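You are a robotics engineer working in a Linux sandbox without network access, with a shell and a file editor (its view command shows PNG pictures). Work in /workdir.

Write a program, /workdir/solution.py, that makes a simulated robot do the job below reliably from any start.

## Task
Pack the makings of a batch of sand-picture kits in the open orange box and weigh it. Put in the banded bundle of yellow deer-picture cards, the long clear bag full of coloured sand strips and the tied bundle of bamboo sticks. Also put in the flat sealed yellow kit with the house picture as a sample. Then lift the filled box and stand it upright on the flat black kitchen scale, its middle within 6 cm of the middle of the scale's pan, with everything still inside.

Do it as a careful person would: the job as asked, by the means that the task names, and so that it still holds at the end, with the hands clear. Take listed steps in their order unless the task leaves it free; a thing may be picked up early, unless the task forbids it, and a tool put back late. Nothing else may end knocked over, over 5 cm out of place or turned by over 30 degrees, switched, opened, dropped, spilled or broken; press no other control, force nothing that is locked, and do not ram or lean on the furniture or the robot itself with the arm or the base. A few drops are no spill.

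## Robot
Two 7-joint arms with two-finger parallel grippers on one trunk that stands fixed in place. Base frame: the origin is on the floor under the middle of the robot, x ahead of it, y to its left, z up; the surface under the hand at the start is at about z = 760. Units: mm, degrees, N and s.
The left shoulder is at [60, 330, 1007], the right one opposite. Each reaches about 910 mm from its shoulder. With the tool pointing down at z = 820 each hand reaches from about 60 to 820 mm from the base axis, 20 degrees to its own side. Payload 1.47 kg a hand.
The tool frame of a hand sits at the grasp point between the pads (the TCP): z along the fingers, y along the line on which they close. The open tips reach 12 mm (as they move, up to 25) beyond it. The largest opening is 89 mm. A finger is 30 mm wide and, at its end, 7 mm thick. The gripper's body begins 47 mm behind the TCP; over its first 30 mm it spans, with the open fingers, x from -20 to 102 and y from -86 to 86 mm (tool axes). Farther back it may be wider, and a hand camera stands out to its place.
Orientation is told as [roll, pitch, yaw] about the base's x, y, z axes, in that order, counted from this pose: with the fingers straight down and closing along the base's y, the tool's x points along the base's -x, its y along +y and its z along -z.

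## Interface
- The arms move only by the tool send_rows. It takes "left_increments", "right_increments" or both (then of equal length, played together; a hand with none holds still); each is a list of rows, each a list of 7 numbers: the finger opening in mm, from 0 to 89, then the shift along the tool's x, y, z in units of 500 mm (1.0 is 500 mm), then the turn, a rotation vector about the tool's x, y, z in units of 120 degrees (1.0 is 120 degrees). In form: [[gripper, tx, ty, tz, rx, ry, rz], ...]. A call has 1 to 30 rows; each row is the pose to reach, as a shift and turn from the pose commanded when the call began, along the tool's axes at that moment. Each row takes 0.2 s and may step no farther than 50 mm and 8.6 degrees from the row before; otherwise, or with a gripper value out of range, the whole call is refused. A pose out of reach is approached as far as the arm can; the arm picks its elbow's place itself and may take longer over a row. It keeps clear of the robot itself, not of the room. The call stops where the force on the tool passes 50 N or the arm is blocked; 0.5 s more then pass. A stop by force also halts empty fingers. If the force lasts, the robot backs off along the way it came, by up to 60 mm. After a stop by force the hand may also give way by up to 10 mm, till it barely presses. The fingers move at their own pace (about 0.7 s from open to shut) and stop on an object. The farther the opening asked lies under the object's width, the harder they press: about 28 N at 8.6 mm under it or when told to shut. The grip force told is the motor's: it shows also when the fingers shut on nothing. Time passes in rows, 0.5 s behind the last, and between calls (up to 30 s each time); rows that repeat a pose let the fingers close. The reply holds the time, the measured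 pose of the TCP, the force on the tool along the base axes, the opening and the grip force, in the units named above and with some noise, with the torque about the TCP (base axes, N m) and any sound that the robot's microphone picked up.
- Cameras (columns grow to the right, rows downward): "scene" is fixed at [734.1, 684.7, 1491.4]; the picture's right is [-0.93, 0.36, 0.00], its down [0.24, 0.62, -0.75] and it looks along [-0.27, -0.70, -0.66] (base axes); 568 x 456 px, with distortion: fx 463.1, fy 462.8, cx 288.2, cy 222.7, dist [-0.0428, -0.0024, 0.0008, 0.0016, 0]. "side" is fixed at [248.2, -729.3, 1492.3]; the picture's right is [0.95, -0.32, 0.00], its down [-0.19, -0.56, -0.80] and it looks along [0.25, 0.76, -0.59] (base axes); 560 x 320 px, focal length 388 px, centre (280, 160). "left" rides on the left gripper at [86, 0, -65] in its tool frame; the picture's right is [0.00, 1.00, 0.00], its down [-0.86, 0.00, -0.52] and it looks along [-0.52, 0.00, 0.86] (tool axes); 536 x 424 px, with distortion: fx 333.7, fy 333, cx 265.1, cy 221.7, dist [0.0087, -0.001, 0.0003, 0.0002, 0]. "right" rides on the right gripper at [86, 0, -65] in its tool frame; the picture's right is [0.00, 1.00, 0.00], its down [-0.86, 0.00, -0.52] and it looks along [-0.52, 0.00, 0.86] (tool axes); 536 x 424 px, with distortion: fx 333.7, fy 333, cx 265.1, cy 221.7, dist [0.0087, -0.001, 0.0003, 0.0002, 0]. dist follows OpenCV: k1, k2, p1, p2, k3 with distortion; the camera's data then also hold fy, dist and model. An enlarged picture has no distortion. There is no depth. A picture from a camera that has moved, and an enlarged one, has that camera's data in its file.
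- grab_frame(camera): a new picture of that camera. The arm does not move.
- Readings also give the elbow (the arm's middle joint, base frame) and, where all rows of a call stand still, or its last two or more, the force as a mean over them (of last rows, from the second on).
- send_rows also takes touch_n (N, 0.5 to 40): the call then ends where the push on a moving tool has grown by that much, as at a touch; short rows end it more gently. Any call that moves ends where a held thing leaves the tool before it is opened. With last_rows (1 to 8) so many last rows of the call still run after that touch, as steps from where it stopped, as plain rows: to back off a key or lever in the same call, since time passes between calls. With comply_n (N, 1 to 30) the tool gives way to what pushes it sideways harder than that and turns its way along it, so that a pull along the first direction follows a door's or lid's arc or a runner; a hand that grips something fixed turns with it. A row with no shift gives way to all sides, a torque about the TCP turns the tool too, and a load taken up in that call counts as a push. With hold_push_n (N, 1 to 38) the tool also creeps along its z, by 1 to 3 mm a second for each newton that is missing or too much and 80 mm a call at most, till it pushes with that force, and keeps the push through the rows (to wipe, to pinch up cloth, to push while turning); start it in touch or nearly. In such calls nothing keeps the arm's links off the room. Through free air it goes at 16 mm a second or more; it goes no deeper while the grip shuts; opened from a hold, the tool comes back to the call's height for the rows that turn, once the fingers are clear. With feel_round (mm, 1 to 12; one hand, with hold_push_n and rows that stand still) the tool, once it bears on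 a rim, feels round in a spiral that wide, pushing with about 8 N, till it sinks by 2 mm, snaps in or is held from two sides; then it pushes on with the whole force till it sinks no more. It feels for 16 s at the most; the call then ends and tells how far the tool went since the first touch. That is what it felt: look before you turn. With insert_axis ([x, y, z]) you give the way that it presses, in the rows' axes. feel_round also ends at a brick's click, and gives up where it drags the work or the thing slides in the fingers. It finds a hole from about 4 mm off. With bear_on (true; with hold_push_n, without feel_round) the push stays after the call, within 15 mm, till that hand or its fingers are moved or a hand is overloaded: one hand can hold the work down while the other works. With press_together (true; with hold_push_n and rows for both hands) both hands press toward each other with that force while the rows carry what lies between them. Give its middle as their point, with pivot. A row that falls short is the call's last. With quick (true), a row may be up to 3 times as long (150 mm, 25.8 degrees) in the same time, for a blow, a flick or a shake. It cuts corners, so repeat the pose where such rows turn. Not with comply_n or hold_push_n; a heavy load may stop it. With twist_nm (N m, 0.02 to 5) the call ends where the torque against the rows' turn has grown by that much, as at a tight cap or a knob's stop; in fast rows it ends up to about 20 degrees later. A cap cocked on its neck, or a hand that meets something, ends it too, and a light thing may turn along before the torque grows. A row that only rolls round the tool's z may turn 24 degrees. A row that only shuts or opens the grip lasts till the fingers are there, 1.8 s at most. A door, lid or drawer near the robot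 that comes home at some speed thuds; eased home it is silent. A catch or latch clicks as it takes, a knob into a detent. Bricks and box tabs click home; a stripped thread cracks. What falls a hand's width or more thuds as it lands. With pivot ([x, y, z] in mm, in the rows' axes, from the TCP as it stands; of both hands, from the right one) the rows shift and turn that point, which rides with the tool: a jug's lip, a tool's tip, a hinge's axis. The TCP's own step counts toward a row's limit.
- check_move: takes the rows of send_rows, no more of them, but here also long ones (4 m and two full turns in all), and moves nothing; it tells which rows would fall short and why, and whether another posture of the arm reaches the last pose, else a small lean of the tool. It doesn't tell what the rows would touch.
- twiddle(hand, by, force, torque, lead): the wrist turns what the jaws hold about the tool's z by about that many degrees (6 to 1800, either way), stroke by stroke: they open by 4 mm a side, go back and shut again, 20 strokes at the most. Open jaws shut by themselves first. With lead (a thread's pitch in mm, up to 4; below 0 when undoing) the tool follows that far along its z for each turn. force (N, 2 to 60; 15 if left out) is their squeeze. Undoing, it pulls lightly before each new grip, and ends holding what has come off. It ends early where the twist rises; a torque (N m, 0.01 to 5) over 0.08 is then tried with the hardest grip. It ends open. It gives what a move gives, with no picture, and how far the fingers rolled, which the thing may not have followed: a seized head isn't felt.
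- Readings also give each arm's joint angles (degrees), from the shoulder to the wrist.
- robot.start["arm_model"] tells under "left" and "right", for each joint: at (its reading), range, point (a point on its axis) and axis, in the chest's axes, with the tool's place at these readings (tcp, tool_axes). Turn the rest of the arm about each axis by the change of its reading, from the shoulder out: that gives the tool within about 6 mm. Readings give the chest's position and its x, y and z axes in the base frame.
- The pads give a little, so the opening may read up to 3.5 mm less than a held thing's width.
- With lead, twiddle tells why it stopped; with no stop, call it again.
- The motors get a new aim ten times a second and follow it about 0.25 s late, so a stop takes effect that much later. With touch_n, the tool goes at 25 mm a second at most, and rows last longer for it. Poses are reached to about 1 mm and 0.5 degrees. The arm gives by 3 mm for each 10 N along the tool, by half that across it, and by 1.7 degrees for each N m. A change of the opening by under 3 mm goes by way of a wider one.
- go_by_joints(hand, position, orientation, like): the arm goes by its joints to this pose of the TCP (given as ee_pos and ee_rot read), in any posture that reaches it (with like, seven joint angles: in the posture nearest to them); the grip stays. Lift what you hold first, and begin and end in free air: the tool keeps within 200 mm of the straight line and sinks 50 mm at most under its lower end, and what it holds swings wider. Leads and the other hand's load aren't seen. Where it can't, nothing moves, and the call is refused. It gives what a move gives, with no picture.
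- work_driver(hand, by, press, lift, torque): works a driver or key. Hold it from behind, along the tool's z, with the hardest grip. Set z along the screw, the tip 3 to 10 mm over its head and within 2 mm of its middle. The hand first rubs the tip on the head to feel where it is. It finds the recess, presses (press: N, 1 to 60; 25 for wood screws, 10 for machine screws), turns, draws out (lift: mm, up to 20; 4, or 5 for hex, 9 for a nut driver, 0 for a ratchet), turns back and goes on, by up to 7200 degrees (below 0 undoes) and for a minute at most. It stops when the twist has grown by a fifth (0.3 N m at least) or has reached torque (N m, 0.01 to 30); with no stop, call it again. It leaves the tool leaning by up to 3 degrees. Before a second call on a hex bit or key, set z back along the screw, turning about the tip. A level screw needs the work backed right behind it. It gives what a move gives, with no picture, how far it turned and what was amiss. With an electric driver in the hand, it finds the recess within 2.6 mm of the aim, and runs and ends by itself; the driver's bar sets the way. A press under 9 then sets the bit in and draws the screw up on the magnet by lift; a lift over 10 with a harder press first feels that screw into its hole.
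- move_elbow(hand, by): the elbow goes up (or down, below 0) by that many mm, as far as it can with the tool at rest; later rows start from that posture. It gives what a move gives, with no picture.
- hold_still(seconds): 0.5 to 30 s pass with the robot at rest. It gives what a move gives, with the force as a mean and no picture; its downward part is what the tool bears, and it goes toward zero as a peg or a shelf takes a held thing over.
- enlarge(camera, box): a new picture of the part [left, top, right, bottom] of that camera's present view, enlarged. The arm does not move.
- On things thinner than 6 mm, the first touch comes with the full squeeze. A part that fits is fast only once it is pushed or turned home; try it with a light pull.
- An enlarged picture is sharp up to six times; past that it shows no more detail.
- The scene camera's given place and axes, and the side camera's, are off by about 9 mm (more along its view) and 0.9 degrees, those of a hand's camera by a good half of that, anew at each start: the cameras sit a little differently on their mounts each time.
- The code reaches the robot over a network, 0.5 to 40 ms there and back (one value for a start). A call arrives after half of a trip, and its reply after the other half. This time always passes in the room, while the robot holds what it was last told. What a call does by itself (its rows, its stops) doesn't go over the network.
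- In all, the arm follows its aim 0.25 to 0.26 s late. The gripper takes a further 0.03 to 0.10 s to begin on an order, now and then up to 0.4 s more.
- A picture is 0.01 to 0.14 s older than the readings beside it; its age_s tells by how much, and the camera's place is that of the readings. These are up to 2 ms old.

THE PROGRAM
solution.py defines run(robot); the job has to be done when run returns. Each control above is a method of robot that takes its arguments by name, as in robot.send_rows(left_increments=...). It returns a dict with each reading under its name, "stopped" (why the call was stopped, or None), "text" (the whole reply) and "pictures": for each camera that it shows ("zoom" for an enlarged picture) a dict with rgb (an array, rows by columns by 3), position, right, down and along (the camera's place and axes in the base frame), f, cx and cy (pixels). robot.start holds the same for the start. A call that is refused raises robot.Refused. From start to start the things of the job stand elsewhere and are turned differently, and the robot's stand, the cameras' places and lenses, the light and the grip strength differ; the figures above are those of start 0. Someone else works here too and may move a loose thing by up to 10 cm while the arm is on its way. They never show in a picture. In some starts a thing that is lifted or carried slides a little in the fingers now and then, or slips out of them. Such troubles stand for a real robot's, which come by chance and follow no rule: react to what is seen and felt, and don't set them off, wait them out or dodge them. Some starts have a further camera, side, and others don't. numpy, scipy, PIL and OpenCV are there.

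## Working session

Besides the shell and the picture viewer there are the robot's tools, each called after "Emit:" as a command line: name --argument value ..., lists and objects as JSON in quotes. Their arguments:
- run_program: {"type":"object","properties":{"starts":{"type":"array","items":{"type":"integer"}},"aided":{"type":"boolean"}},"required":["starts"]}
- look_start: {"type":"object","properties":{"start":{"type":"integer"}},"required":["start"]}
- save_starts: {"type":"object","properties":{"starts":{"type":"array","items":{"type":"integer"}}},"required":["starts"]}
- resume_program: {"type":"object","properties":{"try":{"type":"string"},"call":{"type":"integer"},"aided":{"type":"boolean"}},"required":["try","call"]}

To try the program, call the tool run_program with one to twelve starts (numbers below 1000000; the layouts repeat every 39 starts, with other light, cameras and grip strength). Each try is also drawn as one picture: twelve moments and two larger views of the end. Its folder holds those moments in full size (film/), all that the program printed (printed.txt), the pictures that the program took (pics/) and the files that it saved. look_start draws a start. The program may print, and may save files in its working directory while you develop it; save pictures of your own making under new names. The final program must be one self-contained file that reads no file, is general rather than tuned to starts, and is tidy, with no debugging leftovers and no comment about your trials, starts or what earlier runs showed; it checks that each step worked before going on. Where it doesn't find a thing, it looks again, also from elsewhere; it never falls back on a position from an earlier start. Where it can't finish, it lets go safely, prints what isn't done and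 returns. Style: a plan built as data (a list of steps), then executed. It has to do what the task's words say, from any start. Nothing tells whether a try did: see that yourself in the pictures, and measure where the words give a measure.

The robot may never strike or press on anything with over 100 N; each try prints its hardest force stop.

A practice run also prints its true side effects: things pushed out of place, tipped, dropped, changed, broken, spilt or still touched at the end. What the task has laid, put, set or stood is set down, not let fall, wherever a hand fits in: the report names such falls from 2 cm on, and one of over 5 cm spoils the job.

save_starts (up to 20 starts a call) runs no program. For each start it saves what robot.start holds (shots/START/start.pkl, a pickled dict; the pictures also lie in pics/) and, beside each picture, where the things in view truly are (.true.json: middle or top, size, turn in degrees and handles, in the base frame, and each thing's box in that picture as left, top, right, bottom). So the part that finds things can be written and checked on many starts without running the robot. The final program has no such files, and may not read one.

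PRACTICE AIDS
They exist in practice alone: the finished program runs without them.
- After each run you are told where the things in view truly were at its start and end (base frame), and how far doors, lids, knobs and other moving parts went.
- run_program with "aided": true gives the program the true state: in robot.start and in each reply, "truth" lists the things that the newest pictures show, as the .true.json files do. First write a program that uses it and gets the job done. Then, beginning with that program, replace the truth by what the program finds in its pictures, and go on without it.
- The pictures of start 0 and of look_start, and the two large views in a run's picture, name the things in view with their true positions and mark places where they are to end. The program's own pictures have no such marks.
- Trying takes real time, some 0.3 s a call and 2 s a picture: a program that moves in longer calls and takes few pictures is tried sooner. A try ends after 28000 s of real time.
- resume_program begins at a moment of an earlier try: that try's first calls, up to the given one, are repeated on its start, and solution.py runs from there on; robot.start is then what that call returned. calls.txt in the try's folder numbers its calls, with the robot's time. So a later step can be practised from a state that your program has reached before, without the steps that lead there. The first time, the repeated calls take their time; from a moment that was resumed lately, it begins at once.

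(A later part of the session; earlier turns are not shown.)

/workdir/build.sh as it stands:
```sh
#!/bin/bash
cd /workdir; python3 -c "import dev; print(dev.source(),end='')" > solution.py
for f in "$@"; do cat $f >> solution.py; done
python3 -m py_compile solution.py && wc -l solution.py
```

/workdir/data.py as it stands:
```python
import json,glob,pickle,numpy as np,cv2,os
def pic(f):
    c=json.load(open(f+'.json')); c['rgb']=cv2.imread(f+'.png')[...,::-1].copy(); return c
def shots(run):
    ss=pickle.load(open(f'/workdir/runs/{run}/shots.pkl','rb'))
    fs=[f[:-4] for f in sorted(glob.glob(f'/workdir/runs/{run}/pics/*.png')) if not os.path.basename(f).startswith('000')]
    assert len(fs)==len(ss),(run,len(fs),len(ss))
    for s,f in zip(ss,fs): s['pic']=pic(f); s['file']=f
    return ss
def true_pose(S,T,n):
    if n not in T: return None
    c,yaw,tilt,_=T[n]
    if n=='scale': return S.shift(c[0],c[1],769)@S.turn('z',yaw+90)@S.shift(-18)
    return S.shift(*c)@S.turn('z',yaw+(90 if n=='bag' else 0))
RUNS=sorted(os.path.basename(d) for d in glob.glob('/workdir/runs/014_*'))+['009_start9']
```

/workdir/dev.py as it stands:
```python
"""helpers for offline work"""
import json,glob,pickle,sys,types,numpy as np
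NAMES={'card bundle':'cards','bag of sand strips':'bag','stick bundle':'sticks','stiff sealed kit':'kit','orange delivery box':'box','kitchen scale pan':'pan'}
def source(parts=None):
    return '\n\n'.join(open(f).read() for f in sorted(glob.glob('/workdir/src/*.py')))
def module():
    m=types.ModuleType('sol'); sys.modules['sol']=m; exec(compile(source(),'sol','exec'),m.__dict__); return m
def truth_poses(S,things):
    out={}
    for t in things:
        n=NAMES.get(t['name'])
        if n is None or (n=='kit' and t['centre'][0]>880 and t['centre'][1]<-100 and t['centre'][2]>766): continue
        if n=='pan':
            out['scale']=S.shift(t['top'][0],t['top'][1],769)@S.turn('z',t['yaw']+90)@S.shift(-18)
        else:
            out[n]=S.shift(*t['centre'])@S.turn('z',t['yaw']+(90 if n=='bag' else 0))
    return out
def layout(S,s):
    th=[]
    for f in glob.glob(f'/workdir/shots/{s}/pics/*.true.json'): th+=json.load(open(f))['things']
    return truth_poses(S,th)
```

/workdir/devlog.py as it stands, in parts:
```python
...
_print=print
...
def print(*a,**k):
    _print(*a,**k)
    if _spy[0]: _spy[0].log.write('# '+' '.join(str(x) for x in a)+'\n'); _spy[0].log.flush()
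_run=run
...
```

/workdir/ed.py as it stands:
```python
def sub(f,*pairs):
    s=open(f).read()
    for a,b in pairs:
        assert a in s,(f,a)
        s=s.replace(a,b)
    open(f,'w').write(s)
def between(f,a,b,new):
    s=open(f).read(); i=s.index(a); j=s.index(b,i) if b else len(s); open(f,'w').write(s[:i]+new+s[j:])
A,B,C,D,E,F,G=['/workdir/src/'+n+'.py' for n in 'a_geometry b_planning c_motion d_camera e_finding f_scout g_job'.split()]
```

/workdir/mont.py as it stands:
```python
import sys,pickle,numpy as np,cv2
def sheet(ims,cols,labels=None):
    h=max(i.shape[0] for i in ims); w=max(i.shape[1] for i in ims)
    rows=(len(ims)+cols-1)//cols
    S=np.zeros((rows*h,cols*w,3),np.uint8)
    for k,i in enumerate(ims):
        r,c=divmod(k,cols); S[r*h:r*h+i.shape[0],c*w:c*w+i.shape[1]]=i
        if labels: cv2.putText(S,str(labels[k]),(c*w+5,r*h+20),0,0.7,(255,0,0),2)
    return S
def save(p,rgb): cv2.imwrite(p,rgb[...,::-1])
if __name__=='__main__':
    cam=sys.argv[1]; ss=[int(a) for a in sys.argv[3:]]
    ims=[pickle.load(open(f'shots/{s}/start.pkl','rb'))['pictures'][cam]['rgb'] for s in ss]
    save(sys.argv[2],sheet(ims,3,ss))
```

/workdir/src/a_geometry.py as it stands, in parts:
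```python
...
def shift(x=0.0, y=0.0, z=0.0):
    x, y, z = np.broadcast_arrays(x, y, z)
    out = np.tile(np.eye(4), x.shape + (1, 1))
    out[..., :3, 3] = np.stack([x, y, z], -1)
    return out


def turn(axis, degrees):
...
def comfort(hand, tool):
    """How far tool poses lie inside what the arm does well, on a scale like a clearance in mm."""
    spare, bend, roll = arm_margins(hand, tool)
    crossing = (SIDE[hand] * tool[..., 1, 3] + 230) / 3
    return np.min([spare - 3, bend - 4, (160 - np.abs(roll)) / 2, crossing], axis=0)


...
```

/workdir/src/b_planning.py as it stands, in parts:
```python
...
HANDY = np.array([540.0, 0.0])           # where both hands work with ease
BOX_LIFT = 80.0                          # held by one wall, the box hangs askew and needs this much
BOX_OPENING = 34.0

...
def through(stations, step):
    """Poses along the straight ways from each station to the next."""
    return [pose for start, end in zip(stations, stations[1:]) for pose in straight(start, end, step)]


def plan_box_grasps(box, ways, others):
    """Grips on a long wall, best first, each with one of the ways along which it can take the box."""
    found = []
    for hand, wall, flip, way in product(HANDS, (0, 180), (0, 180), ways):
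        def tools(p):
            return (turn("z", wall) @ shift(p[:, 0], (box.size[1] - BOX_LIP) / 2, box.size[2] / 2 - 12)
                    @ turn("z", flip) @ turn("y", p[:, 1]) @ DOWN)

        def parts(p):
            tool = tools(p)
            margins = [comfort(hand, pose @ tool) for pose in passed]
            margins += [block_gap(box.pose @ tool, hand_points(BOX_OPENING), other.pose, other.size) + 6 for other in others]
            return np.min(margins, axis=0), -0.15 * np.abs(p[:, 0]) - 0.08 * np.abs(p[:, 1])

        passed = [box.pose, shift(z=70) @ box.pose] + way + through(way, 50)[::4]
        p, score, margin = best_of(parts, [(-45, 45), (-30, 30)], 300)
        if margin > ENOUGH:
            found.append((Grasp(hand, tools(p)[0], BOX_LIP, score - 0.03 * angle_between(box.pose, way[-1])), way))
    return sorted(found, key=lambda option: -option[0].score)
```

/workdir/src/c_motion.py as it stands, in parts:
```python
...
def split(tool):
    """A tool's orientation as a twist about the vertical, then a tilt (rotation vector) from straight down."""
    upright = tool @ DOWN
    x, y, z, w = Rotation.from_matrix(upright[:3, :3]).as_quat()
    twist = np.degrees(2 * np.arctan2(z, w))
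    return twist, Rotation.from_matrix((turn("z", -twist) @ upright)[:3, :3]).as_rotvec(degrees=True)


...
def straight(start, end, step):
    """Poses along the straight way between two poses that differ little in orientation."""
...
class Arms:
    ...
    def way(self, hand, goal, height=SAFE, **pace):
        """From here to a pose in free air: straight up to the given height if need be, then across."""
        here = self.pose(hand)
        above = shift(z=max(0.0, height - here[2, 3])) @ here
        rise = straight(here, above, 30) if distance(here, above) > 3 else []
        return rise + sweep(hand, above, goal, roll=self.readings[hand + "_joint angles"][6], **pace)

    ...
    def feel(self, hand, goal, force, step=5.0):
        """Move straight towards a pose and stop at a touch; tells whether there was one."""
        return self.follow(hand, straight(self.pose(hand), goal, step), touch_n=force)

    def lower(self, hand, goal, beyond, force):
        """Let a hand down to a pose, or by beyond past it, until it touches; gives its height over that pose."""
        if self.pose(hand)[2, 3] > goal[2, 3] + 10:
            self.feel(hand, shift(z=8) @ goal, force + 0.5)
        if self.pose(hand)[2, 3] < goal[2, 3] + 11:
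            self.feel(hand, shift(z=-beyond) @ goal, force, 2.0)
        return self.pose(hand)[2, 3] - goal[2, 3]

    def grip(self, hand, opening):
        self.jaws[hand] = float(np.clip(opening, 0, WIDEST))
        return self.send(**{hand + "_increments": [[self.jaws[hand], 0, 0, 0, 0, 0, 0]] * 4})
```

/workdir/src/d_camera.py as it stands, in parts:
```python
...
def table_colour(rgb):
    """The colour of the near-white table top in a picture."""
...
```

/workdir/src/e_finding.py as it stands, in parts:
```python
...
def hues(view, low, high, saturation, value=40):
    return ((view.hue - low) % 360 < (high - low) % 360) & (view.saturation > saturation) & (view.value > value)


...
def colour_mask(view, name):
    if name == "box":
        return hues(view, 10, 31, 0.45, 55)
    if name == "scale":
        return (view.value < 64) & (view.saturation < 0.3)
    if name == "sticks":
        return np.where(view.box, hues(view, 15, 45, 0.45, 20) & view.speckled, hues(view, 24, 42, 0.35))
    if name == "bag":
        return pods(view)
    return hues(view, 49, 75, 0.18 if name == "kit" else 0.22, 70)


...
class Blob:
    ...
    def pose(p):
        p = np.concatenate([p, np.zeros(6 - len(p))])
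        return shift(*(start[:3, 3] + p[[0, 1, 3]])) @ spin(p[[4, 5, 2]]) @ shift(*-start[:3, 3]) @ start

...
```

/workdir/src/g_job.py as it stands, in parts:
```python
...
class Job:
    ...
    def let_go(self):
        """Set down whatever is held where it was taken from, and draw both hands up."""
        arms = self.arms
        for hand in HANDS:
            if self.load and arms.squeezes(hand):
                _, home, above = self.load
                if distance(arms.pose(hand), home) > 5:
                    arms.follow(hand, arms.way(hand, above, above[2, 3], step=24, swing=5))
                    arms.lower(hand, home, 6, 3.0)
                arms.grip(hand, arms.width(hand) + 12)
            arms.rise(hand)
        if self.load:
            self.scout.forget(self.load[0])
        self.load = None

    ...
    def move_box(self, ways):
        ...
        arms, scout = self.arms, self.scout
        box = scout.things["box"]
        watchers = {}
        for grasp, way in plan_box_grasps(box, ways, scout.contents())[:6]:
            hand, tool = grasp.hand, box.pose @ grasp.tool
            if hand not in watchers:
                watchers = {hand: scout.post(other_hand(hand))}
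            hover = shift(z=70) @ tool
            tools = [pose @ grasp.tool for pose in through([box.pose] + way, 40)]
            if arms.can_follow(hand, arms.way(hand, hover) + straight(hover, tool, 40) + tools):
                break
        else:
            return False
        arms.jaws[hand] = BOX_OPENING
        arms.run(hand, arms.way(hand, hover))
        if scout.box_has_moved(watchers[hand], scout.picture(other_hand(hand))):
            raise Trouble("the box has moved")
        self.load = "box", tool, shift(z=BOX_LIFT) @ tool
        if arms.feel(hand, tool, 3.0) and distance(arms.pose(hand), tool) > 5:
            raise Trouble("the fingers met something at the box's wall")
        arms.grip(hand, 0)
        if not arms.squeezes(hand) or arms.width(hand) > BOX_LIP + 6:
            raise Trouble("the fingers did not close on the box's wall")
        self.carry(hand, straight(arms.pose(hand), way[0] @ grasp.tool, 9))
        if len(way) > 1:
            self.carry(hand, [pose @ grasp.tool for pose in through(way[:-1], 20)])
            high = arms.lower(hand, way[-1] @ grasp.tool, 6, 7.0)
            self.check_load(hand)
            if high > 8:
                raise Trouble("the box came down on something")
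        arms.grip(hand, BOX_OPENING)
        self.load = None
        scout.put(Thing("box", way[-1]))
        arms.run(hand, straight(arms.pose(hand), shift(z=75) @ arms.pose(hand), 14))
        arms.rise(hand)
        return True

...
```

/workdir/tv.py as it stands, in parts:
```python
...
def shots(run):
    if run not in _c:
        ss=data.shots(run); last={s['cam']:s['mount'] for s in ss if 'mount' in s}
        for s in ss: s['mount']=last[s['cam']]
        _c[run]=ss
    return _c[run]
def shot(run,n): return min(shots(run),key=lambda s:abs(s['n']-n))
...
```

Emit:
run_program --starts '[2,3,9,10,16,1]' --aided true

```text
start 2: the program ran to its end; ended at 417 s after 173 calls; force stops 0; side effects: none; picture: runs/016_start2/film.png
truly, at the start (base frame, mm): card bundle middle [388.0, -361.0, 770.0], turned 161.0 degrees; orange delivery box middle [739.0, -39.0, 815.0], turned -74.0 degrees; bag of sand strips middle [452.0, 8.0, 772.0], turned -165.0 degrees; stick bundle middle [650.0, 153.0, 792.0], turned 106.0 degrees; stiff sealed kit middle [425.0, 180.0, 764.0], turned 165.0 degrees; kitchen scale pan top [718.0, -290.0, 778.0], turned -90.0 degrees; kitchen scale tare button middle [614.0, -345.0, 779.0], slid to -0.0 (shut 0.0, open 2.0)
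truly, at the end (base frame, mm): card bundle middle [738.0, -291.0, 792.0], turned -136.0 degrees; orange delivery box middle [726.0, -291.0, 833.0], turned -90.0 degrees; bag of sand strips middle [749.0, -298.0, 814.0], turned -16.0 degrees; stick bundle middle [715.0, -228.0, 814.0], turned 109.0 degrees; stiff sealed kit middle [741.0, -329.0, 830.0], turned 0.0 degrees; kitchen scale pan top [718.0, -290.0, 778.0], turned -90.0 degrees; kitchen scale tare button middle [614.0, -345.0, 779.0], slid to -0.0 (shut 0.0, open 2.0)
truly, parts that move: kitchen scale tare button slides from 0 (shut) to 2 (open) mm: -0 at the start, -0 to -0 on the way, -0 at the end
Done: find the things on the table
Done: put the bundle of deer cards in the box
Done: put the bag of sand strips in the box
Done: put the bundle of bamboo sticks in the box
Done: put the sealed house kit in the box
Trying to stand the filled box on the scale: the box came down on something
Done: stand the filled box on the scale

start 3: the program ran to its end; ended at 448 s after 196 calls; force stops 0; side effects: none; picture: runs/016_start3/film.png
truly, at the start (base frame, mm): card bundle middle [514.0, -389.0, 770.0], turned -111.0 degrees; orange delivery box middle [740.0, 40.0, 815.0], turned -90.0 degrees; bag of sand strips middle [473.0, -38.0, 772.0], turned -58.0 degrees; stick bundle middle [793.0, 241.0, 792.0], turned 6.0 degrees; stiff sealed kit middle [455.0, 159.0, 764.0], turned 7.0 degrees; kitchen scale pan top [718.0, -240.0, 778.0], turned -90.0 degrees; kitchen scale tare button middle [614.0, -295.0, 779.0], slid to -0.0 (shut 0.0, open 2.0)
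truly, at the end (base frame, mm): card bundle middle [731.0, -241.0, 792.0], turned 42.0 degrees; orange delivery box middle [728.0, -239.0, 833.0], turned -90.0 degrees; bag of sand strips middle [729.0, -234.0, 814.0], turned 32.0 degrees; stick bundle middle [778.0, -168.0, 814.0], turned 103.0 degrees; stiff sealed kit middle [729.0, -240.0, 830.0], turned -6.0 degrees; kitchen scale pan top [718.0, -240.0, 778.0], turned -90.0 degrees
truly, parts that move: kitchen scale tare button slides from 0 (shut) to 2 (open) mm: -0 at the start, -0 to -0 on the way, -0 at the end
Done: find the things on the table
Trying to put the bundle of deer cards in the box: the cards has moved
Done: put the bundle of deer cards in the box
Trying to put the bag of sand strips in the box: the bag slipped out of the fingers
Done: put the bag of sand strips in the box
Done: put the bundle of bamboo sticks in the box
Done: put the sealed house kit in the box
Trying to stand the filled box on the scale: the box is not seen where it was
Done: stand the filled box on the scale

start 9: the program ran to its end; ended at 406 s after 176 calls; force stops 0; side effects: none; picture: runs/016_start9/film.png
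truly, at the start (base frame, mm): card bundle middle [384.0, -275.0, 770.0], turned -174.0 degrees; orange delivery box middle [690.0, -10.0, 815.0], turned -90.0 degrees; bag of sand strips middle [525.0, 77.0, 772.0], turned -3.0 degrees; stick bundle middle [635.0, 258.0, 792.0], turned 63.0 degrees; stiff sealed kit middle [344.0, 141.0, 764.0], turned 108.0 degrees; kitchen scale pan top [668.0, -290.0, 778.0], turned -90.0 degrees
truly, at the end (base frame, mm): card bundle middle [680.0, -291.0, 792.0], turned 136.0 degrees; orange delivery box middle [678.0, -291.0, 833.0], turned -90.0 degrees; bag of sand strips middle [690.0, -284.0, 814.0], turned 13.0 degrees; stick bundle middle [681.0, -235.0, 840.0], turned 22.0 degrees; stiff sealed kit middle [652.0, -286.0, 833.0], turned -6.0 degrees; kitchen scale pan top [668.0, -290.0, 778.0], turned -90.0 degrees; kitchen scale tare button middle [564.0, -345.0, 779.0], slid to -0.0 (shut 0.0, open 2.0)
truly, parts that move: kitchen scale tare button slides from 0 (shut) to 2 (open) mm: -0 at the start, -0 to -0 on the way, -0 at the end
Done: find the things on the table
Done: put the bundle of deer cards in the box
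Done: put the bag of sand strips in the box
Trying to put the bundle of bamboo sticks in the box: the sticks slipped out of the fingers
Done: put the bundle of bamboo sticks in the box
Trying to put the sealed house kit in the box: the kit slipped out of the fingers
Done: put the sealed house kit in the box
Done: stand the filled box on the scale

start 10: the program ran to its end; ended at 379 s after 171 calls; force stops 0; side effects: none; picture: runs/016_start10/film.png
truly, at the start (base frame, mm): card bundle middle [416.0, -286.0, 770.0], turned -138.0 degrees; orange delivery box middle [693.0, 103.0, 815.0], turned -91.0 degrees; bag of sand strips middle [451.0, -4.0, 772.0], turned -140.0 degrees; stick bundle middle [651.0, 308.0, 792.0], turned 93.0 degrees; stiff sealed kit middle [481.0, 257.0, 764.0], turned -78.0 degrees; kitchen scale pan top [668.0, -240.0, 778.0], turned -90.0 degrees; kitchen scale tare button middle [564.0, -295.0, 779.0], slid to -0.0 (shut 0.0, open 2.0); kitchen scale middle [650.0, -240.0, 769.0], turned -90.0 degrees
truly, at the end (base frame, mm): card bundle middle [681.0, -263.0, 792.0], turned -142.0 degrees; orange delivery box middle [679.0, -242.0, 833.0], turned -90.0 degrees; bag of sand strips middle [680.0, -245.0, 814.0], turned -32.0 degrees; stick bundle middle [635.0, -196.0, 814.0], turned 18.0 degrees; stiff sealed kit middle [682.0, -271.0, 830.0], turned 1.0 degrees; kitchen scale pan top [668.0, -240.0, 778.0], turned -90.0 degrees; kitchen scale tare button middle [564.0, -295.0, 779.0], slid to -0.0 (shut 0.0, open 2.0); marker pen middle [605.0, -600.0, 769.0], turned -78.0 degrees
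truly, parts that move: kitchen scale tare button slides from 0 (shut) to 2 (open) mm: -0 at the start, -0 to -0 on the way, -0 at the end
Done: find the things on the table
Trying to put the bundle of deer cards in the box: the cards slipped out of the fingers
Done: put the bundle of deer cards in the box
Done: put the bag of sand strips in the box
Done: put the bundle of bamboo sticks in the box
Trying to put the sealed house kit in the box: the kit slipped out of the fingers
Done: put the sealed house kit in the box
Done: stand the filled box on the scale

start 16: the program ran to its end; ended at 370 s after 147 calls; force stops 0; side effects: none; picture: runs/016_start16/film.png
truly, at the start (base frame, mm): card bundle middle [396.0, -240.0, 770.0], turned -40.0 degrees; orange delivery box middle [690.0, 40.0, 815.0], turned -90.0 degrees; bag of sand strips middle [394.0, -35.0, 772.0], turned -176.0 degrees; stick bundle middle [560.0, 295.0, 792.0], turned 101.0 degrees; stiff sealed kit middle [351.0, 178.0, 764.0], turned 105.0 degrees; kitchen scale pan top [668.0, -240.0, 778.0], turned -90.0 degrees; kitchen scale tare button middle [564.0, -295.0, 779.0], slid to -0.0 (shut 0.0, open 2.0)
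truly, at the end (base frame, mm): card bundle middle [678.0, -250.0, 792.0], turned -129.0 degrees; orange delivery box middle [677.0, -238.0, 833.0], turned -90.0 degrees; bag of sand strips middle [679.0, -240.0, 814.0], turned 153.0 degrees; stick bundle middle [722.0, -304.0, 814.0], turned 4.0 degrees; stiff sealed kit middle [680.0, -213.0, 830.0], turned -1.0 degrees; kitchen scale pan top [668.0, -240.0, 778.0], turned -90.0 degrees; marker pen middle [605.0, -600.0, 769.0], turned -78.0 degrees
truly, parts that move: kitchen scale tare button slides from 0 (shut) to 2 (open) mm: -0 at the start, -0 to -0 on the way, -0 at the end
Done: find the things on the table
Done: put the bundle of deer cards in the box
Done: put the bag of sand strips in the box
Done: put the bundle of bamboo sticks in the box
Done: put the sealed house kit in the box
Done: stand the filled box on the scale

start 1: the program ran to its end; ended at 297 s after 134 calls; force stops 0; side effects: none; picture: runs/016_start1/film.png
truly, at the start (base frame, mm): card bundle middle [478.0, -407.0, 770.0], turned 1.0 degrees; orange delivery box middle [790.0, 40.0, 815.0], turned -90.0 degrees; bag of sand strips middle [508.0, 52.0, 772.0], turned 17.0 degrees; stick bundle middle [746.0, 227.0, 792.0], turned 9.0 degrees; stiff sealed kit middle [505.0, 421.0, 764.0], turned -84.0 degrees; kitchen scale pan top [768.0, -240.0, 778.0], turned -90.0 degrees
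truly, at the end (base frame, mm): card bundle middle [790.0, -269.0, 792.0], turned 42.0 degrees; orange delivery box middle [779.0, -240.0, 833.0], turned -90.0 degrees; bag of sand strips middle [790.0, -241.0, 814.0], turned 25.0 degrees; stick bundle middle [828.0, -181.0, 814.0], turned 76.0 degrees; stiff sealed kit middle [780.0, -243.0, 830.0], turned -2.0 degrees; kitchen scale pan top [768.0, -240.0, 778.0], turned -90.0 degrees
truly, parts that move: kitchen scale tare button slides from 0 (shut) to 2 (open) mm: -0 at the start, -0 to -0 on the way, -0 at the end
Done: find the things on the table
Done: put the bundle of deer cards in the box
Done: put the bag of sand strips in the box
Done: put the bundle of bamboo sticks in the box
Done: put the sealed house kit in the box
Done: stand the filled box on the scale
```

```bash
cd /workdir; for r in 016_start2 016_start3; do echo == $r; sed -n '/Done: put the sealed/,$p' runs/$r/log.txt | grep -v "grab_ [a-z]*$" | sed 's/ q\[[-0-9,]*\]//' | cut -c1-230 | sed -n '8,44p'; done
```

```text
== 016_start2
123 send_ t299.1 l n27 [534.7,304.2,1158.5] [10.9,-16.1,-135.7] F[1.0,-0.4,0.2] w88.4 f0.1
124 send_ t301.4 l n9 [596.5,249.8,1181.7] [15.0,-20.5,-86.0] F[0.5,-0.2,-0.6] w88.4 f0.1
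126 check every row is in reach
127 send_ t304.2 r n11 [649.4,-63.7,929.1] [-0.3,0.1,-73.5] F[0.3,-0.9,-0.1] w33.8 f0.0
  ~ spot box 0.70 0.89 [737.  -37.9 815. ]
  ~ spot box 0.71 0.91 [736.9 -37.6 815. ]
  ~ box_has_moved False
129 send_ t308.3 r n17 touch [649.8,-65.4,858.5] [0.1,-0.1,-74.0] F[-0.4,0.1,0.0] w33.8 f0.0
130 send_ t309.8 r n4 [650.5,-65.4,859.5] [1.6,-0.1,-74.0] F[-1.0,0.5,1.4] w10.4 f28.0 >> cards[731,-39,775]y-125t0 box[736,-39,816]y-74t0 bag[737,-42,796]y-12t0 sticks[671,-2,797]y153t0 kit[741,-75,812]y12t0
131 send_ t312.5 r n11 [651.6,-63.6,936.7] [-1.0,-0.1,-74.0] F[-0.1,1.0,-4.2] w10.4 f27.9 >> cards[708,-44,832]y-124t15 box[722,-42,871]y-74t15 bag[719,-46,852]y-13t15 sticks[655,-6,866]y152t15 kit[726,-77,869]y12t15
132 send_ t317.7 r n23 [636.2,-291.9,937.4] [-0.3,-0.2,-89.5] F[0.8,0.8,-5.6] w10.4 f28.1 >> cards[705,-290,818]y-135t18 box[706,-290,861]y-90t18 bag[721,-297,836]y-18t18 sticks[689,-228,846]y109t18 kit[719,-328,853]y0t18
133 send_ t320.8 r n13 touch [636.9,-291.5,887.3] [1.5,-0.2,-89.8] F[-0.1,-0.6,1.0] w9.7 f27.7 >> cards[738,-290,793]y-137t1 box[726,-289,834]y-90t1 bag[748,-296,815]y-17t1 sticks[715,-227,815]y110t1 kit[741,-328,831]y0t1
  ~ lower high 11.3
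# Trying to stand the filled box on the scale: the box came down on something
134 send_ t325.3 r n16 [652.4,-64.7,936.5] [-1.1,0.5,-74.0] F[0.3,0.0,-4.4] w10.2 f27.5 >> cards[718,-44,818]y-119t18 box[718,-43,860]y-74t18 bag[735,-46,835]y-2t18 sticks[686,12,846]y124t18 kit[742,-77,852]y16t18
135 send_ t327.4 r n17 touch [651.4,-65.3,913.2] [-0.6,0.1,-74.0] F[0.3,-0.2,-3.6] w10.2 f28.1 STOP stopped in row 8 (right hand): the force on the tool changed by as much as  >> cards[718,-45,795]y-120t17 box[718,-44,838]y-74t17 
  ~ lower high 55.2
136 send_ t329.0 r n4 [651.3,-65.1,913.7] [-1.1,0.4,-74.0] F[-0.3,-0.5,-0.3] w22.5 f0.0 >> cards[738,-40,774]y-121t0 box[725,-42,815]y-74t0 bag[749,-43,796]y-1t0 sticks[698,15,796]y125t0 kit[751,-75,812]y16t0
137 go_by t334.3 l n0 [329.8,480.0,1079.8] [0.1,0.0,60.0] F[0.5,-0.4,-0.8] w88.4 f0.1
138 send_ t339.6 r n20 [684.1,-66.8,1183.7] [-0.6,25.1,-155.9] F[-0.9,-0.5,1.1] w88.7 f0.1
140 send_ t341.2 r n4 [687.9,-66.1,1160.8] [0.3,24.5,-157.8] F[0.0,-0.4,0.3] w88.7 f0.1
142 send_ t343.8 r n10 [672.2,-179.0,1131.7] [-25.6,19.7,159.0] F[-0.4,0.8,0.1] w88.7 f0.1
144 send_ t347.6 r n16 [598.6,-2.8,1134.3] [25.0,20.9,-115.2] F[0.4,-0.5,-0.1] w88.7 f0.1
  ~ examine box [737. -47. 815.] -> box[723.8, -43.3, 815.0] h106 s0 0.98 True
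  ~ record box[723.8, -43.3, 815.0] h106 s0
146 send_ t351.2 r n13 [672.5,-40.3,1110.1] [0.5,24.2,176.7] F[-0.1,-0.9,0.9] w88.7 f0.1
  ~ spot box 1.00 0.99 [723.7 -43.6 815. ]
  ~ record box[723.7, -43.6, 815.0] h106 s0
148 send_ t355.4 r n18 [592.8,-342.4,1096.7] [19.7,22.8,-81.4] F[-0.6,-0.3,0.1] w88.7 f0.0
  ~ spot scale 0.90 0.88 [ 699.6 -290.   769. ]
  ~ record scale[699.6, -290.0, 769.0] h0 s0
150 send_ t361.9 l n27 [524.4,308.2,1157.2] [5.1,-16.5,-133.4] F[0.0,0.4,-0.4] w88.4 f0.0
151 send_ t364.4 l n10 [593.7,248.1,1183.9] [7.2,-22.3,-76.4] F[-0.8,-0.1,0.6] w88.4 f0.0
153 check right hand would fall short: row 24, 25, 26, 27, 28, 29, 30 (row 24: joint 7 at its end (1 is at the shoulder); short by 7.0 mm and 43.0 degrees; another posture of the arm reaches the last pose)
154 check every row is in reach
155 send_ t367.3 r n11 [638.2,-69.5,928.1] [0.0,0.0,-73.5] F[0.2,0.5,-0.5] w33.6 f0.1
  ~ spot box 0.70 0.91 [725.1 -42.4 815. ]
== 016_start3
164 send_ t372.8 l n4 [694.8,42.6,1158.9] [0.2,25.1,155.0] F[0.0,0.0,-0.4] w88.8 f0.1
166 send_ t375.2 l n9 [609.8,-24.1,1134.3] [-25.0,21.1,114.6] F[0.1,-0.3,-0.4] w88.8 f0.0
168 send_ t379.0 l n16 [687.6,148.4,1133.7] [24.8,20.4,-163.0] F[0.4,1.2,0.6] w88.8 f0.1
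  ~ examine box [746.  17. 815.] -> box[739.7, 38.4, 815.0] h90 s0 0.99 True
  ~ record box[739.7, 38.4, 815.0] h90 s0
170 go_by t383.5 l n0 [329.6,480.1,1079.8] [0.0,0.1,59.9] F[0.6,0.7,-0.7] w88.8 f0.1
171 send_ t387.8 r n18 [692.9,14.9,1112.0] [-0.6,24.2,-155.1] F[0.2,-0.5,0.3] w88.9 f0.2
  ~ spot box 0.83 0.82 [739.8  39.  815. ]
  ~ record box[739.8, 39.0, 815.0] h90 s0
173 send_ t391.0 r n13 [591.0,-293.3,1096.6] [20.1,23.6,-83.3] F[-0.4,0.0,-0.7] w88.9 f0.0
  ~ spot scale 0.91 0.90 [ 700.7 -240.8  769. ]
  ~ record scale[700.7, -240.8, 769.0] h0 s0
175 send_ t397.3 l n27 [535.6,378.9,1153.5] [-3.9,-15.5,-131.5] F[0.3,0.1,0.3] w88.8 f0.0
176 send_ t400.3 l n12 [621.2,335.5,1184.2] [-5.6,-22.4,-60.7] F[-0.2,0.3,0.5] w88.8 f0.2
178 check every row is in reach
179 send_ t403.3 r n12 [650.4,38.4,926.9] [-0.2,6.6,-89.7] F[-0.1,0.6,0.5] w33.4 f0.1
  ~ spot box 0.47 0.68 [741.7  38.7 815. ]
  ~ spot box 0.39 0.57 [741.4  38.5 815. ]
  ~ box_has_moved False
181 send_ t407.1 r n16 touch [649.7,38.9,858.4] [0.3,6.9,-90.2] F[-0.1,-0.6,0.4] w33.4 f0.2
182 send_ t408.9 r n4 [650.4,39.3,859.6] [1.6,6.9,-90.0] F[-0.2,-0.4,2.3] w10.0 f27.5
183 send_ t412.3 r n11 [651.3,38.3,937.0] [-1.1,6.9,-90.3] F[-0.6,0.9,-4.2] w10.0 f27.9 >> cards[718,38,832]y43t14 box[726,39,872]y-90t14 bag[721,45,853]y33t14 sticks[764,110,843]y103t14 kit[725,38,868]y-6t14
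184 send_ t417.7 r n24 [636.8,-240.8,936.8] [-0.3,6.9,-89.9] F[-0.5,-0.5,-4.3] w10.0 f28.1 >> cards[705,-241,832]y43t14 box[712,-240,873]y-90t14 bag[709,-234,854]y33t14 sticks[755,-169,843]y103t14 kit[712,-241,869]y-6t14
185 send_ t421.7 r n13 touch [636.6,-240.3,884.4] [0.4,7.0,-89.7] F[0.2,0.0,-0.6] w9.6 f28.4 >> cards[725,-240,795]y42t2 box[724,-239,836]y-90t2 bag[725,-233,817]y32t2 sticks[772,-168,815]y104t2 kit[725,-240,833]y-5t2
186 send_ t424.0 r n10 touch [638.8,-240.2,877.9] [1.8,7.1,-89.9] F[-0.5,0.9,1.5] w9.6 f27.6 STOP stopped in row 9 (right hand): the force on the tool changed by as much as  >> cards[731,-241,792]y42t0 box[728,-239,833]y-90t0 bag[
  ~ lower high 1.9
187 send_ t425.6 r n4 [638.9,-240.2,877.2] [1.4,7.3,-89.9] F[1.1,-0.1,0.0] w33.8 f0.0
188 send_ t427.7 r n8 [638.4,-239.6,952.6] [1.4,7.3,-89.9] F[-0.9,-0.3,0.4] w33.8 f0.1
189 send_ t430.8 r n12 [683.6,-267.7,1129.2] [0.2,24.0,-148.8] F[0.5,0.1,0.6] w89.0 f0.0
  ~ spot box 0.93 0.92 [ 727.3 -240.3  833. ]
  ~ record box[727.3, -240.3, 833.0] h90 s0
191 send_ t433.8 r n12 [589.9,-292.8,1095.5] [19.7,24.3,-85.9] F[0.0,0.0,0.2] w89.0 f0.1
  ~ spot scale 0.00 0.00 
193 send_ t437.8 r n17 [582.4,-114.6,1226.2] [-0.2,24.4,174.6] F[0.4,-0.8,0.6] w89.0 f0.1
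# Done: stand the filled box on the scale
195 go_by t443.6 l n0 [329.8,480.2,1079.7] [0.1,0.1,60.0] F[-1.4,-0.3,-0.2] w88.8 f0.0
196 go_by t447.9 r n0 [329.4,-479.8,1080.0] [0.1,0.0,-60.0] F[-0.5,0.5,-0.6] w89.0 f0.0
```

```bash
cd /workdir && sed -n '/Done: put the sealed/,$p' runs/016_start3/log.txt | head -12 | cut -c1-120 | grep "grab\|spot"; OMP_NUM_THREADS=1 python3 tv.py box 016_start3:159,172,180; grep -h "spot box" runs/016_*/log.txt runs/015_*/log.txt | awk '{print $5}' | sort -n | head -20 | tr '\n' ' '
```

```text
160 grab_ right
  ~ spot box 0.00 0.00 
163 grab_ left
165 grab_ left
016_start3 160 None [0. 0.] ([740.0, 40.0, 815.0], -90.0, 0, [760.0, 870.0])
016_start3 172 [739.8  39.  815. ] [0.83 0.82] ([740.0, 40.0, 815.0], -90.0, 0, [760.0, 870.0])
016_start3 180 [741.4  38.5 815. ] [0.39 0.57] ([740.0, 40.0, 815.0], -90.0, 0, [760.0, 870.0])
0.00 0.00 0.00 0.00 0.00 0.51 0.56 0.56 0.57 0.57 0.57 0.57 0.61 0.62 0.62 0.64 0.64 0.65 0.65 0.65 
```

View /workdir/v/a.png

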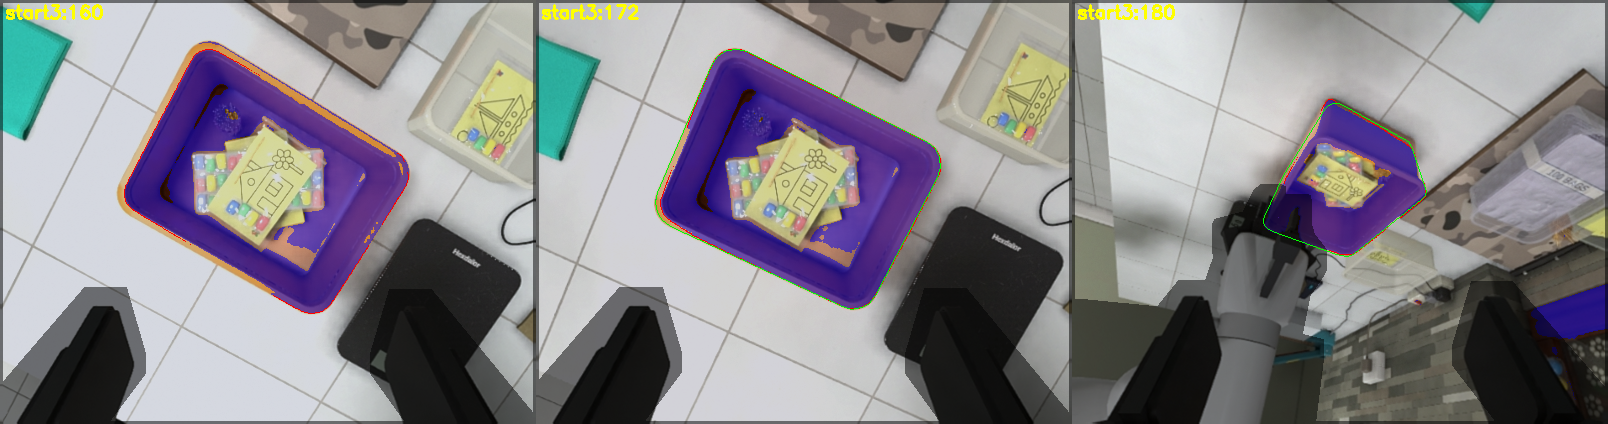

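```bash
cd /workdir && cat > t_w.py <<'E'
import tv,numpy as np,glob,os,cv2
S=tv.S
for run in sorted(os.path.basename(d) for d in glob.glob('runs/01[56]_*')):
    for h in S.HANDS:
        ss=[s for s in tv.shots(run) if s['cam']==h]
        C=np.array([S.table_colour(s['pic']['rgb'].astype(np.float32)) for s in ss]); R=C/C[:,1:2]
        clip=np.array([(s['pic']['rgb'].max(-1)>=254).mean() for s in ss])
        print(run,h[0],len(ss),'G',np.percentile(C[:,1],[0,50,100]).round(),'r/g',np.percentile(R[:,0],[0,50,100]).round(3),'b/g',np.percentile(R[:,2],[0,50,100]).round(3),'clip max',clip.max().round(2))
s=tv.shot('016_start3',160); rgb=s['pic']['rgb']; print(S.table_colour(rgb.astype(np.float32)),rgb[200,60],rgb[90,166],rgb[75,250])
E
OMP_NUM_THREADS=1 python3 t_w.py
```

```text
015_start0 l 26 G [180. 205. 230.] r/g [0.922 0.931 0.937] b/g [1.055 1.062 1.085] clip max 0.1
015_start0 r 21 G [192. 202. 226.] r/g [0.957 0.961 0.966] b/g [1.003 1.021 1.023] clip max 0.0
015_start1 l 57 G [180. 199. 234.] r/g [0.997 1.009 1.012] b/g [0.967 0.97  0.978] clip max 0.03
015_start1 r 58 G [181. 199. 227.] r/g [0.983 0.989 1.002] b/g [0.975 0.981 0.986] clip max 0.01
015_start17 l 31 G [162. 204. 237.] r/g [0.979 0.983 0.988] b/g [0.954 0.962 0.969] clip max 0.01
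015_start17 r 55 G [174. 198. 233.] r/g [0.986 0.992 1.005] b/g [0.945 0.953 0.959] clip max 0.01
015_start5 l 20 G [174. 206. 229.] r/g [0.996 1.005 1.009] b/g [0.962 0.966 0.973] clip max 0.0
015_start5 r 26 G [176. 209. 230.] r/g [1.016 1.023 1.034] b/g [0.939 0.947 0.951] clip max 0.21
016_start1 l 21 G [181. 207. 234.] r/g [0.998 1.005 1.014] b/g [0.965 0.971 0.975] clip max 0.01
016_start1 r 20 G [184. 201. 226.] r/g [0.983 0.988 0.993] b/g [0.975 0.981 0.984] clip max 0.0
016_start10 l 26 G [182. 202. 219.] r/g [0.976 0.982 0.998] b/g [0.978 0.984 0.993] clip max 0.0
016_start10 r 27 G [185. 208. 225.] r/g [0.934 0.939 0.949] b/g [1.01  1.027 1.035] clip max 0.1
016_start16 l 21 G [156. 178. 198.] r/g [0.97  0.976 0.986] b/g [1.022 1.031 1.035] clip max 0.0
016_start16 r 20 G [179. 190. 222.] r/g [0.962 0.97  0.98 ] b/g [1.031 1.049 1.056] clip max 0.03
016_start2 l 19 G [194. 214. 241.] r/g [0.977 0.985 0.993] b/g [0.975 0.981 0.989] clip max 0.27
016_start2 r 30 G [156. 191. 216.] r/g [0.942 0.946 0.958] b/g [0.973 0.983 0.988] clip max 0.0
016_start3 l 30 G [162. 191. 219.] r/g [1.035 1.047 1.058] b/g [0.936 0.947 0.964] clip max 0.0
016_start3 r 31 G [195. 230. 245.] r/g [0.989 0.996 1.013] b/g [0.948 0.966 0.971] clip max 0.36
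016_start9 l 29 G [181. 204. 231.] r/g [0.975 0.982 0.991] b/g [0.971 0.985 0.996] clip max 0.04
016_start9 r 24 G [175. 200. 218.] r/g [0.952 0.959 0.968] b/g [1.016 1.028 1.031] clip max 0.0
[238.77777 235.77777 226.77777] [255 255 255] [255 255 237] [249 144  49]
```

```bash
cd /workdir && python3 - <<'E'
from ed import *
sub(E,("        return hues(view, 10, 31, 0.45, 55)\n","        return hues(view, 10, 31, 0.45, 55) | hues(view, 31, 42, 0.45, 190)\n"))
between(C,"    def lower(","    def grip(",'''    def lower(self, hand, goal, beyond, force):
        """Let a hand down to a pose, or by beyond past it, until it touches; gives its height over that pose."""
        touched = self.pose(hand)[2, 3] > goal[2, 3] + 10 and self.feel(hand, shift(z=8) @ goal, force + 0.5)
        if not touched:
            self.feel(hand, shift(z=-beyond) @ goal, force, 2.0)
        return self.pose(hand)[2, 3] - goal[2, 3]

''')
sub(B,("BOX_LIFT = 80.0                          # held by one wall, the box hangs askew and needs this much\n",
"BOX_LIFT, BOX_PROP = 70.0, 9.0           # held by one wall the box droops; the hand rolls against that\n"),
('''def plan_box_grasps(''','''def propped(tool):
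    """A grip on the box's wall, rolled about the rim so as to raise the box's far side."""
    out = turn("x", -BOX_PROP * np.sign(tool[..., 1, 3])) @ tool
    out[..., :3, 3] = tool[..., :3, 3]
    return out


def plan_box_grasps('''),
('''            margins = [comfort(hand, pose @ tool) for pose in passed]
''','''            held = propped(tool) if len(way) > 1 else tool
            margins = [comfort(hand, shift(z=lift) @ box.pose @ tool) for lift in (0, 70)]
            margins += [comfort(hand, pose @ held) for pose in passed]
'''),
("passed = [box.pose, shift(z=70) @ box.pose] + way + through(way, 50)[::4]","passed = way + through(way, 50)[::4]"))
sub(G,('''            tools = [pose @ grasp.tool for pose in through([box.pose] + way, 40)]
''','''            held = propped(grasp.tool) if len(way) > 1 else grasp.tool
            tools = [pose @ held for pose in through([box.pose] + way, 40)]
'''),
("straight(arms.pose(hand), way[0] @ grasp.tool, 9))","straight(arms.pose(hand), way[0] @ held, 9))"),
("[pose @ grasp.tool for pose in through(way[:-1], 20)]","[pose @ held for pose in through(way[:-1], 20)]"),
("arms.lower(hand, way[-1] @ grasp.tool, 6, 7.0)","arms.lower(hand, way[-1] @ held, 6, 7.0)"),
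("            if high > 8:","            if high > 12:"),
("                _, home, above = self.load","                name, home, above = self.load"),
("arms.lower(hand, home, 6, 3.0)","arms.lower(hand, home, 6, 7.0 if name == \"box\" else 2.5)"))
sub('devlog.py',("    _print(*a,**k)\n",""))
E
./build.sh devlog.py devlog2.py; cat > rep.py <<'E'
import sys,glob,re,os
for d in sorted(glob.glob('/workdir/runs/'+sys.argv[1]+'_*'),key=lambda d:int(d.split('start')[1])):
    L=open(d+'/log.txt').read().split('\n')
    ev=[re.sub(r'# Trying to .*?: ','',l)[:70] for l in L if l.startswith('# Trying')]+[l for l in L if l.startswith('# Not')]
    hi=[l.split()[-1] for l in L if 'lower high' in l]
    tl=[int(x) for l in L for x in re.findall(r'box\[[^\]]*\]y-?\d+t(\d+)',l)]
    print(os.path.basename(d),'hi',' '.join(hi),'| tilt',max(tl or [0]),'| sp0',sum('stays_put False' in l for l in L),'bm',sum('box_has_moved True' in l for l in L),'|','; '.join(ev))
E
```

```text
1769 solution.py
```

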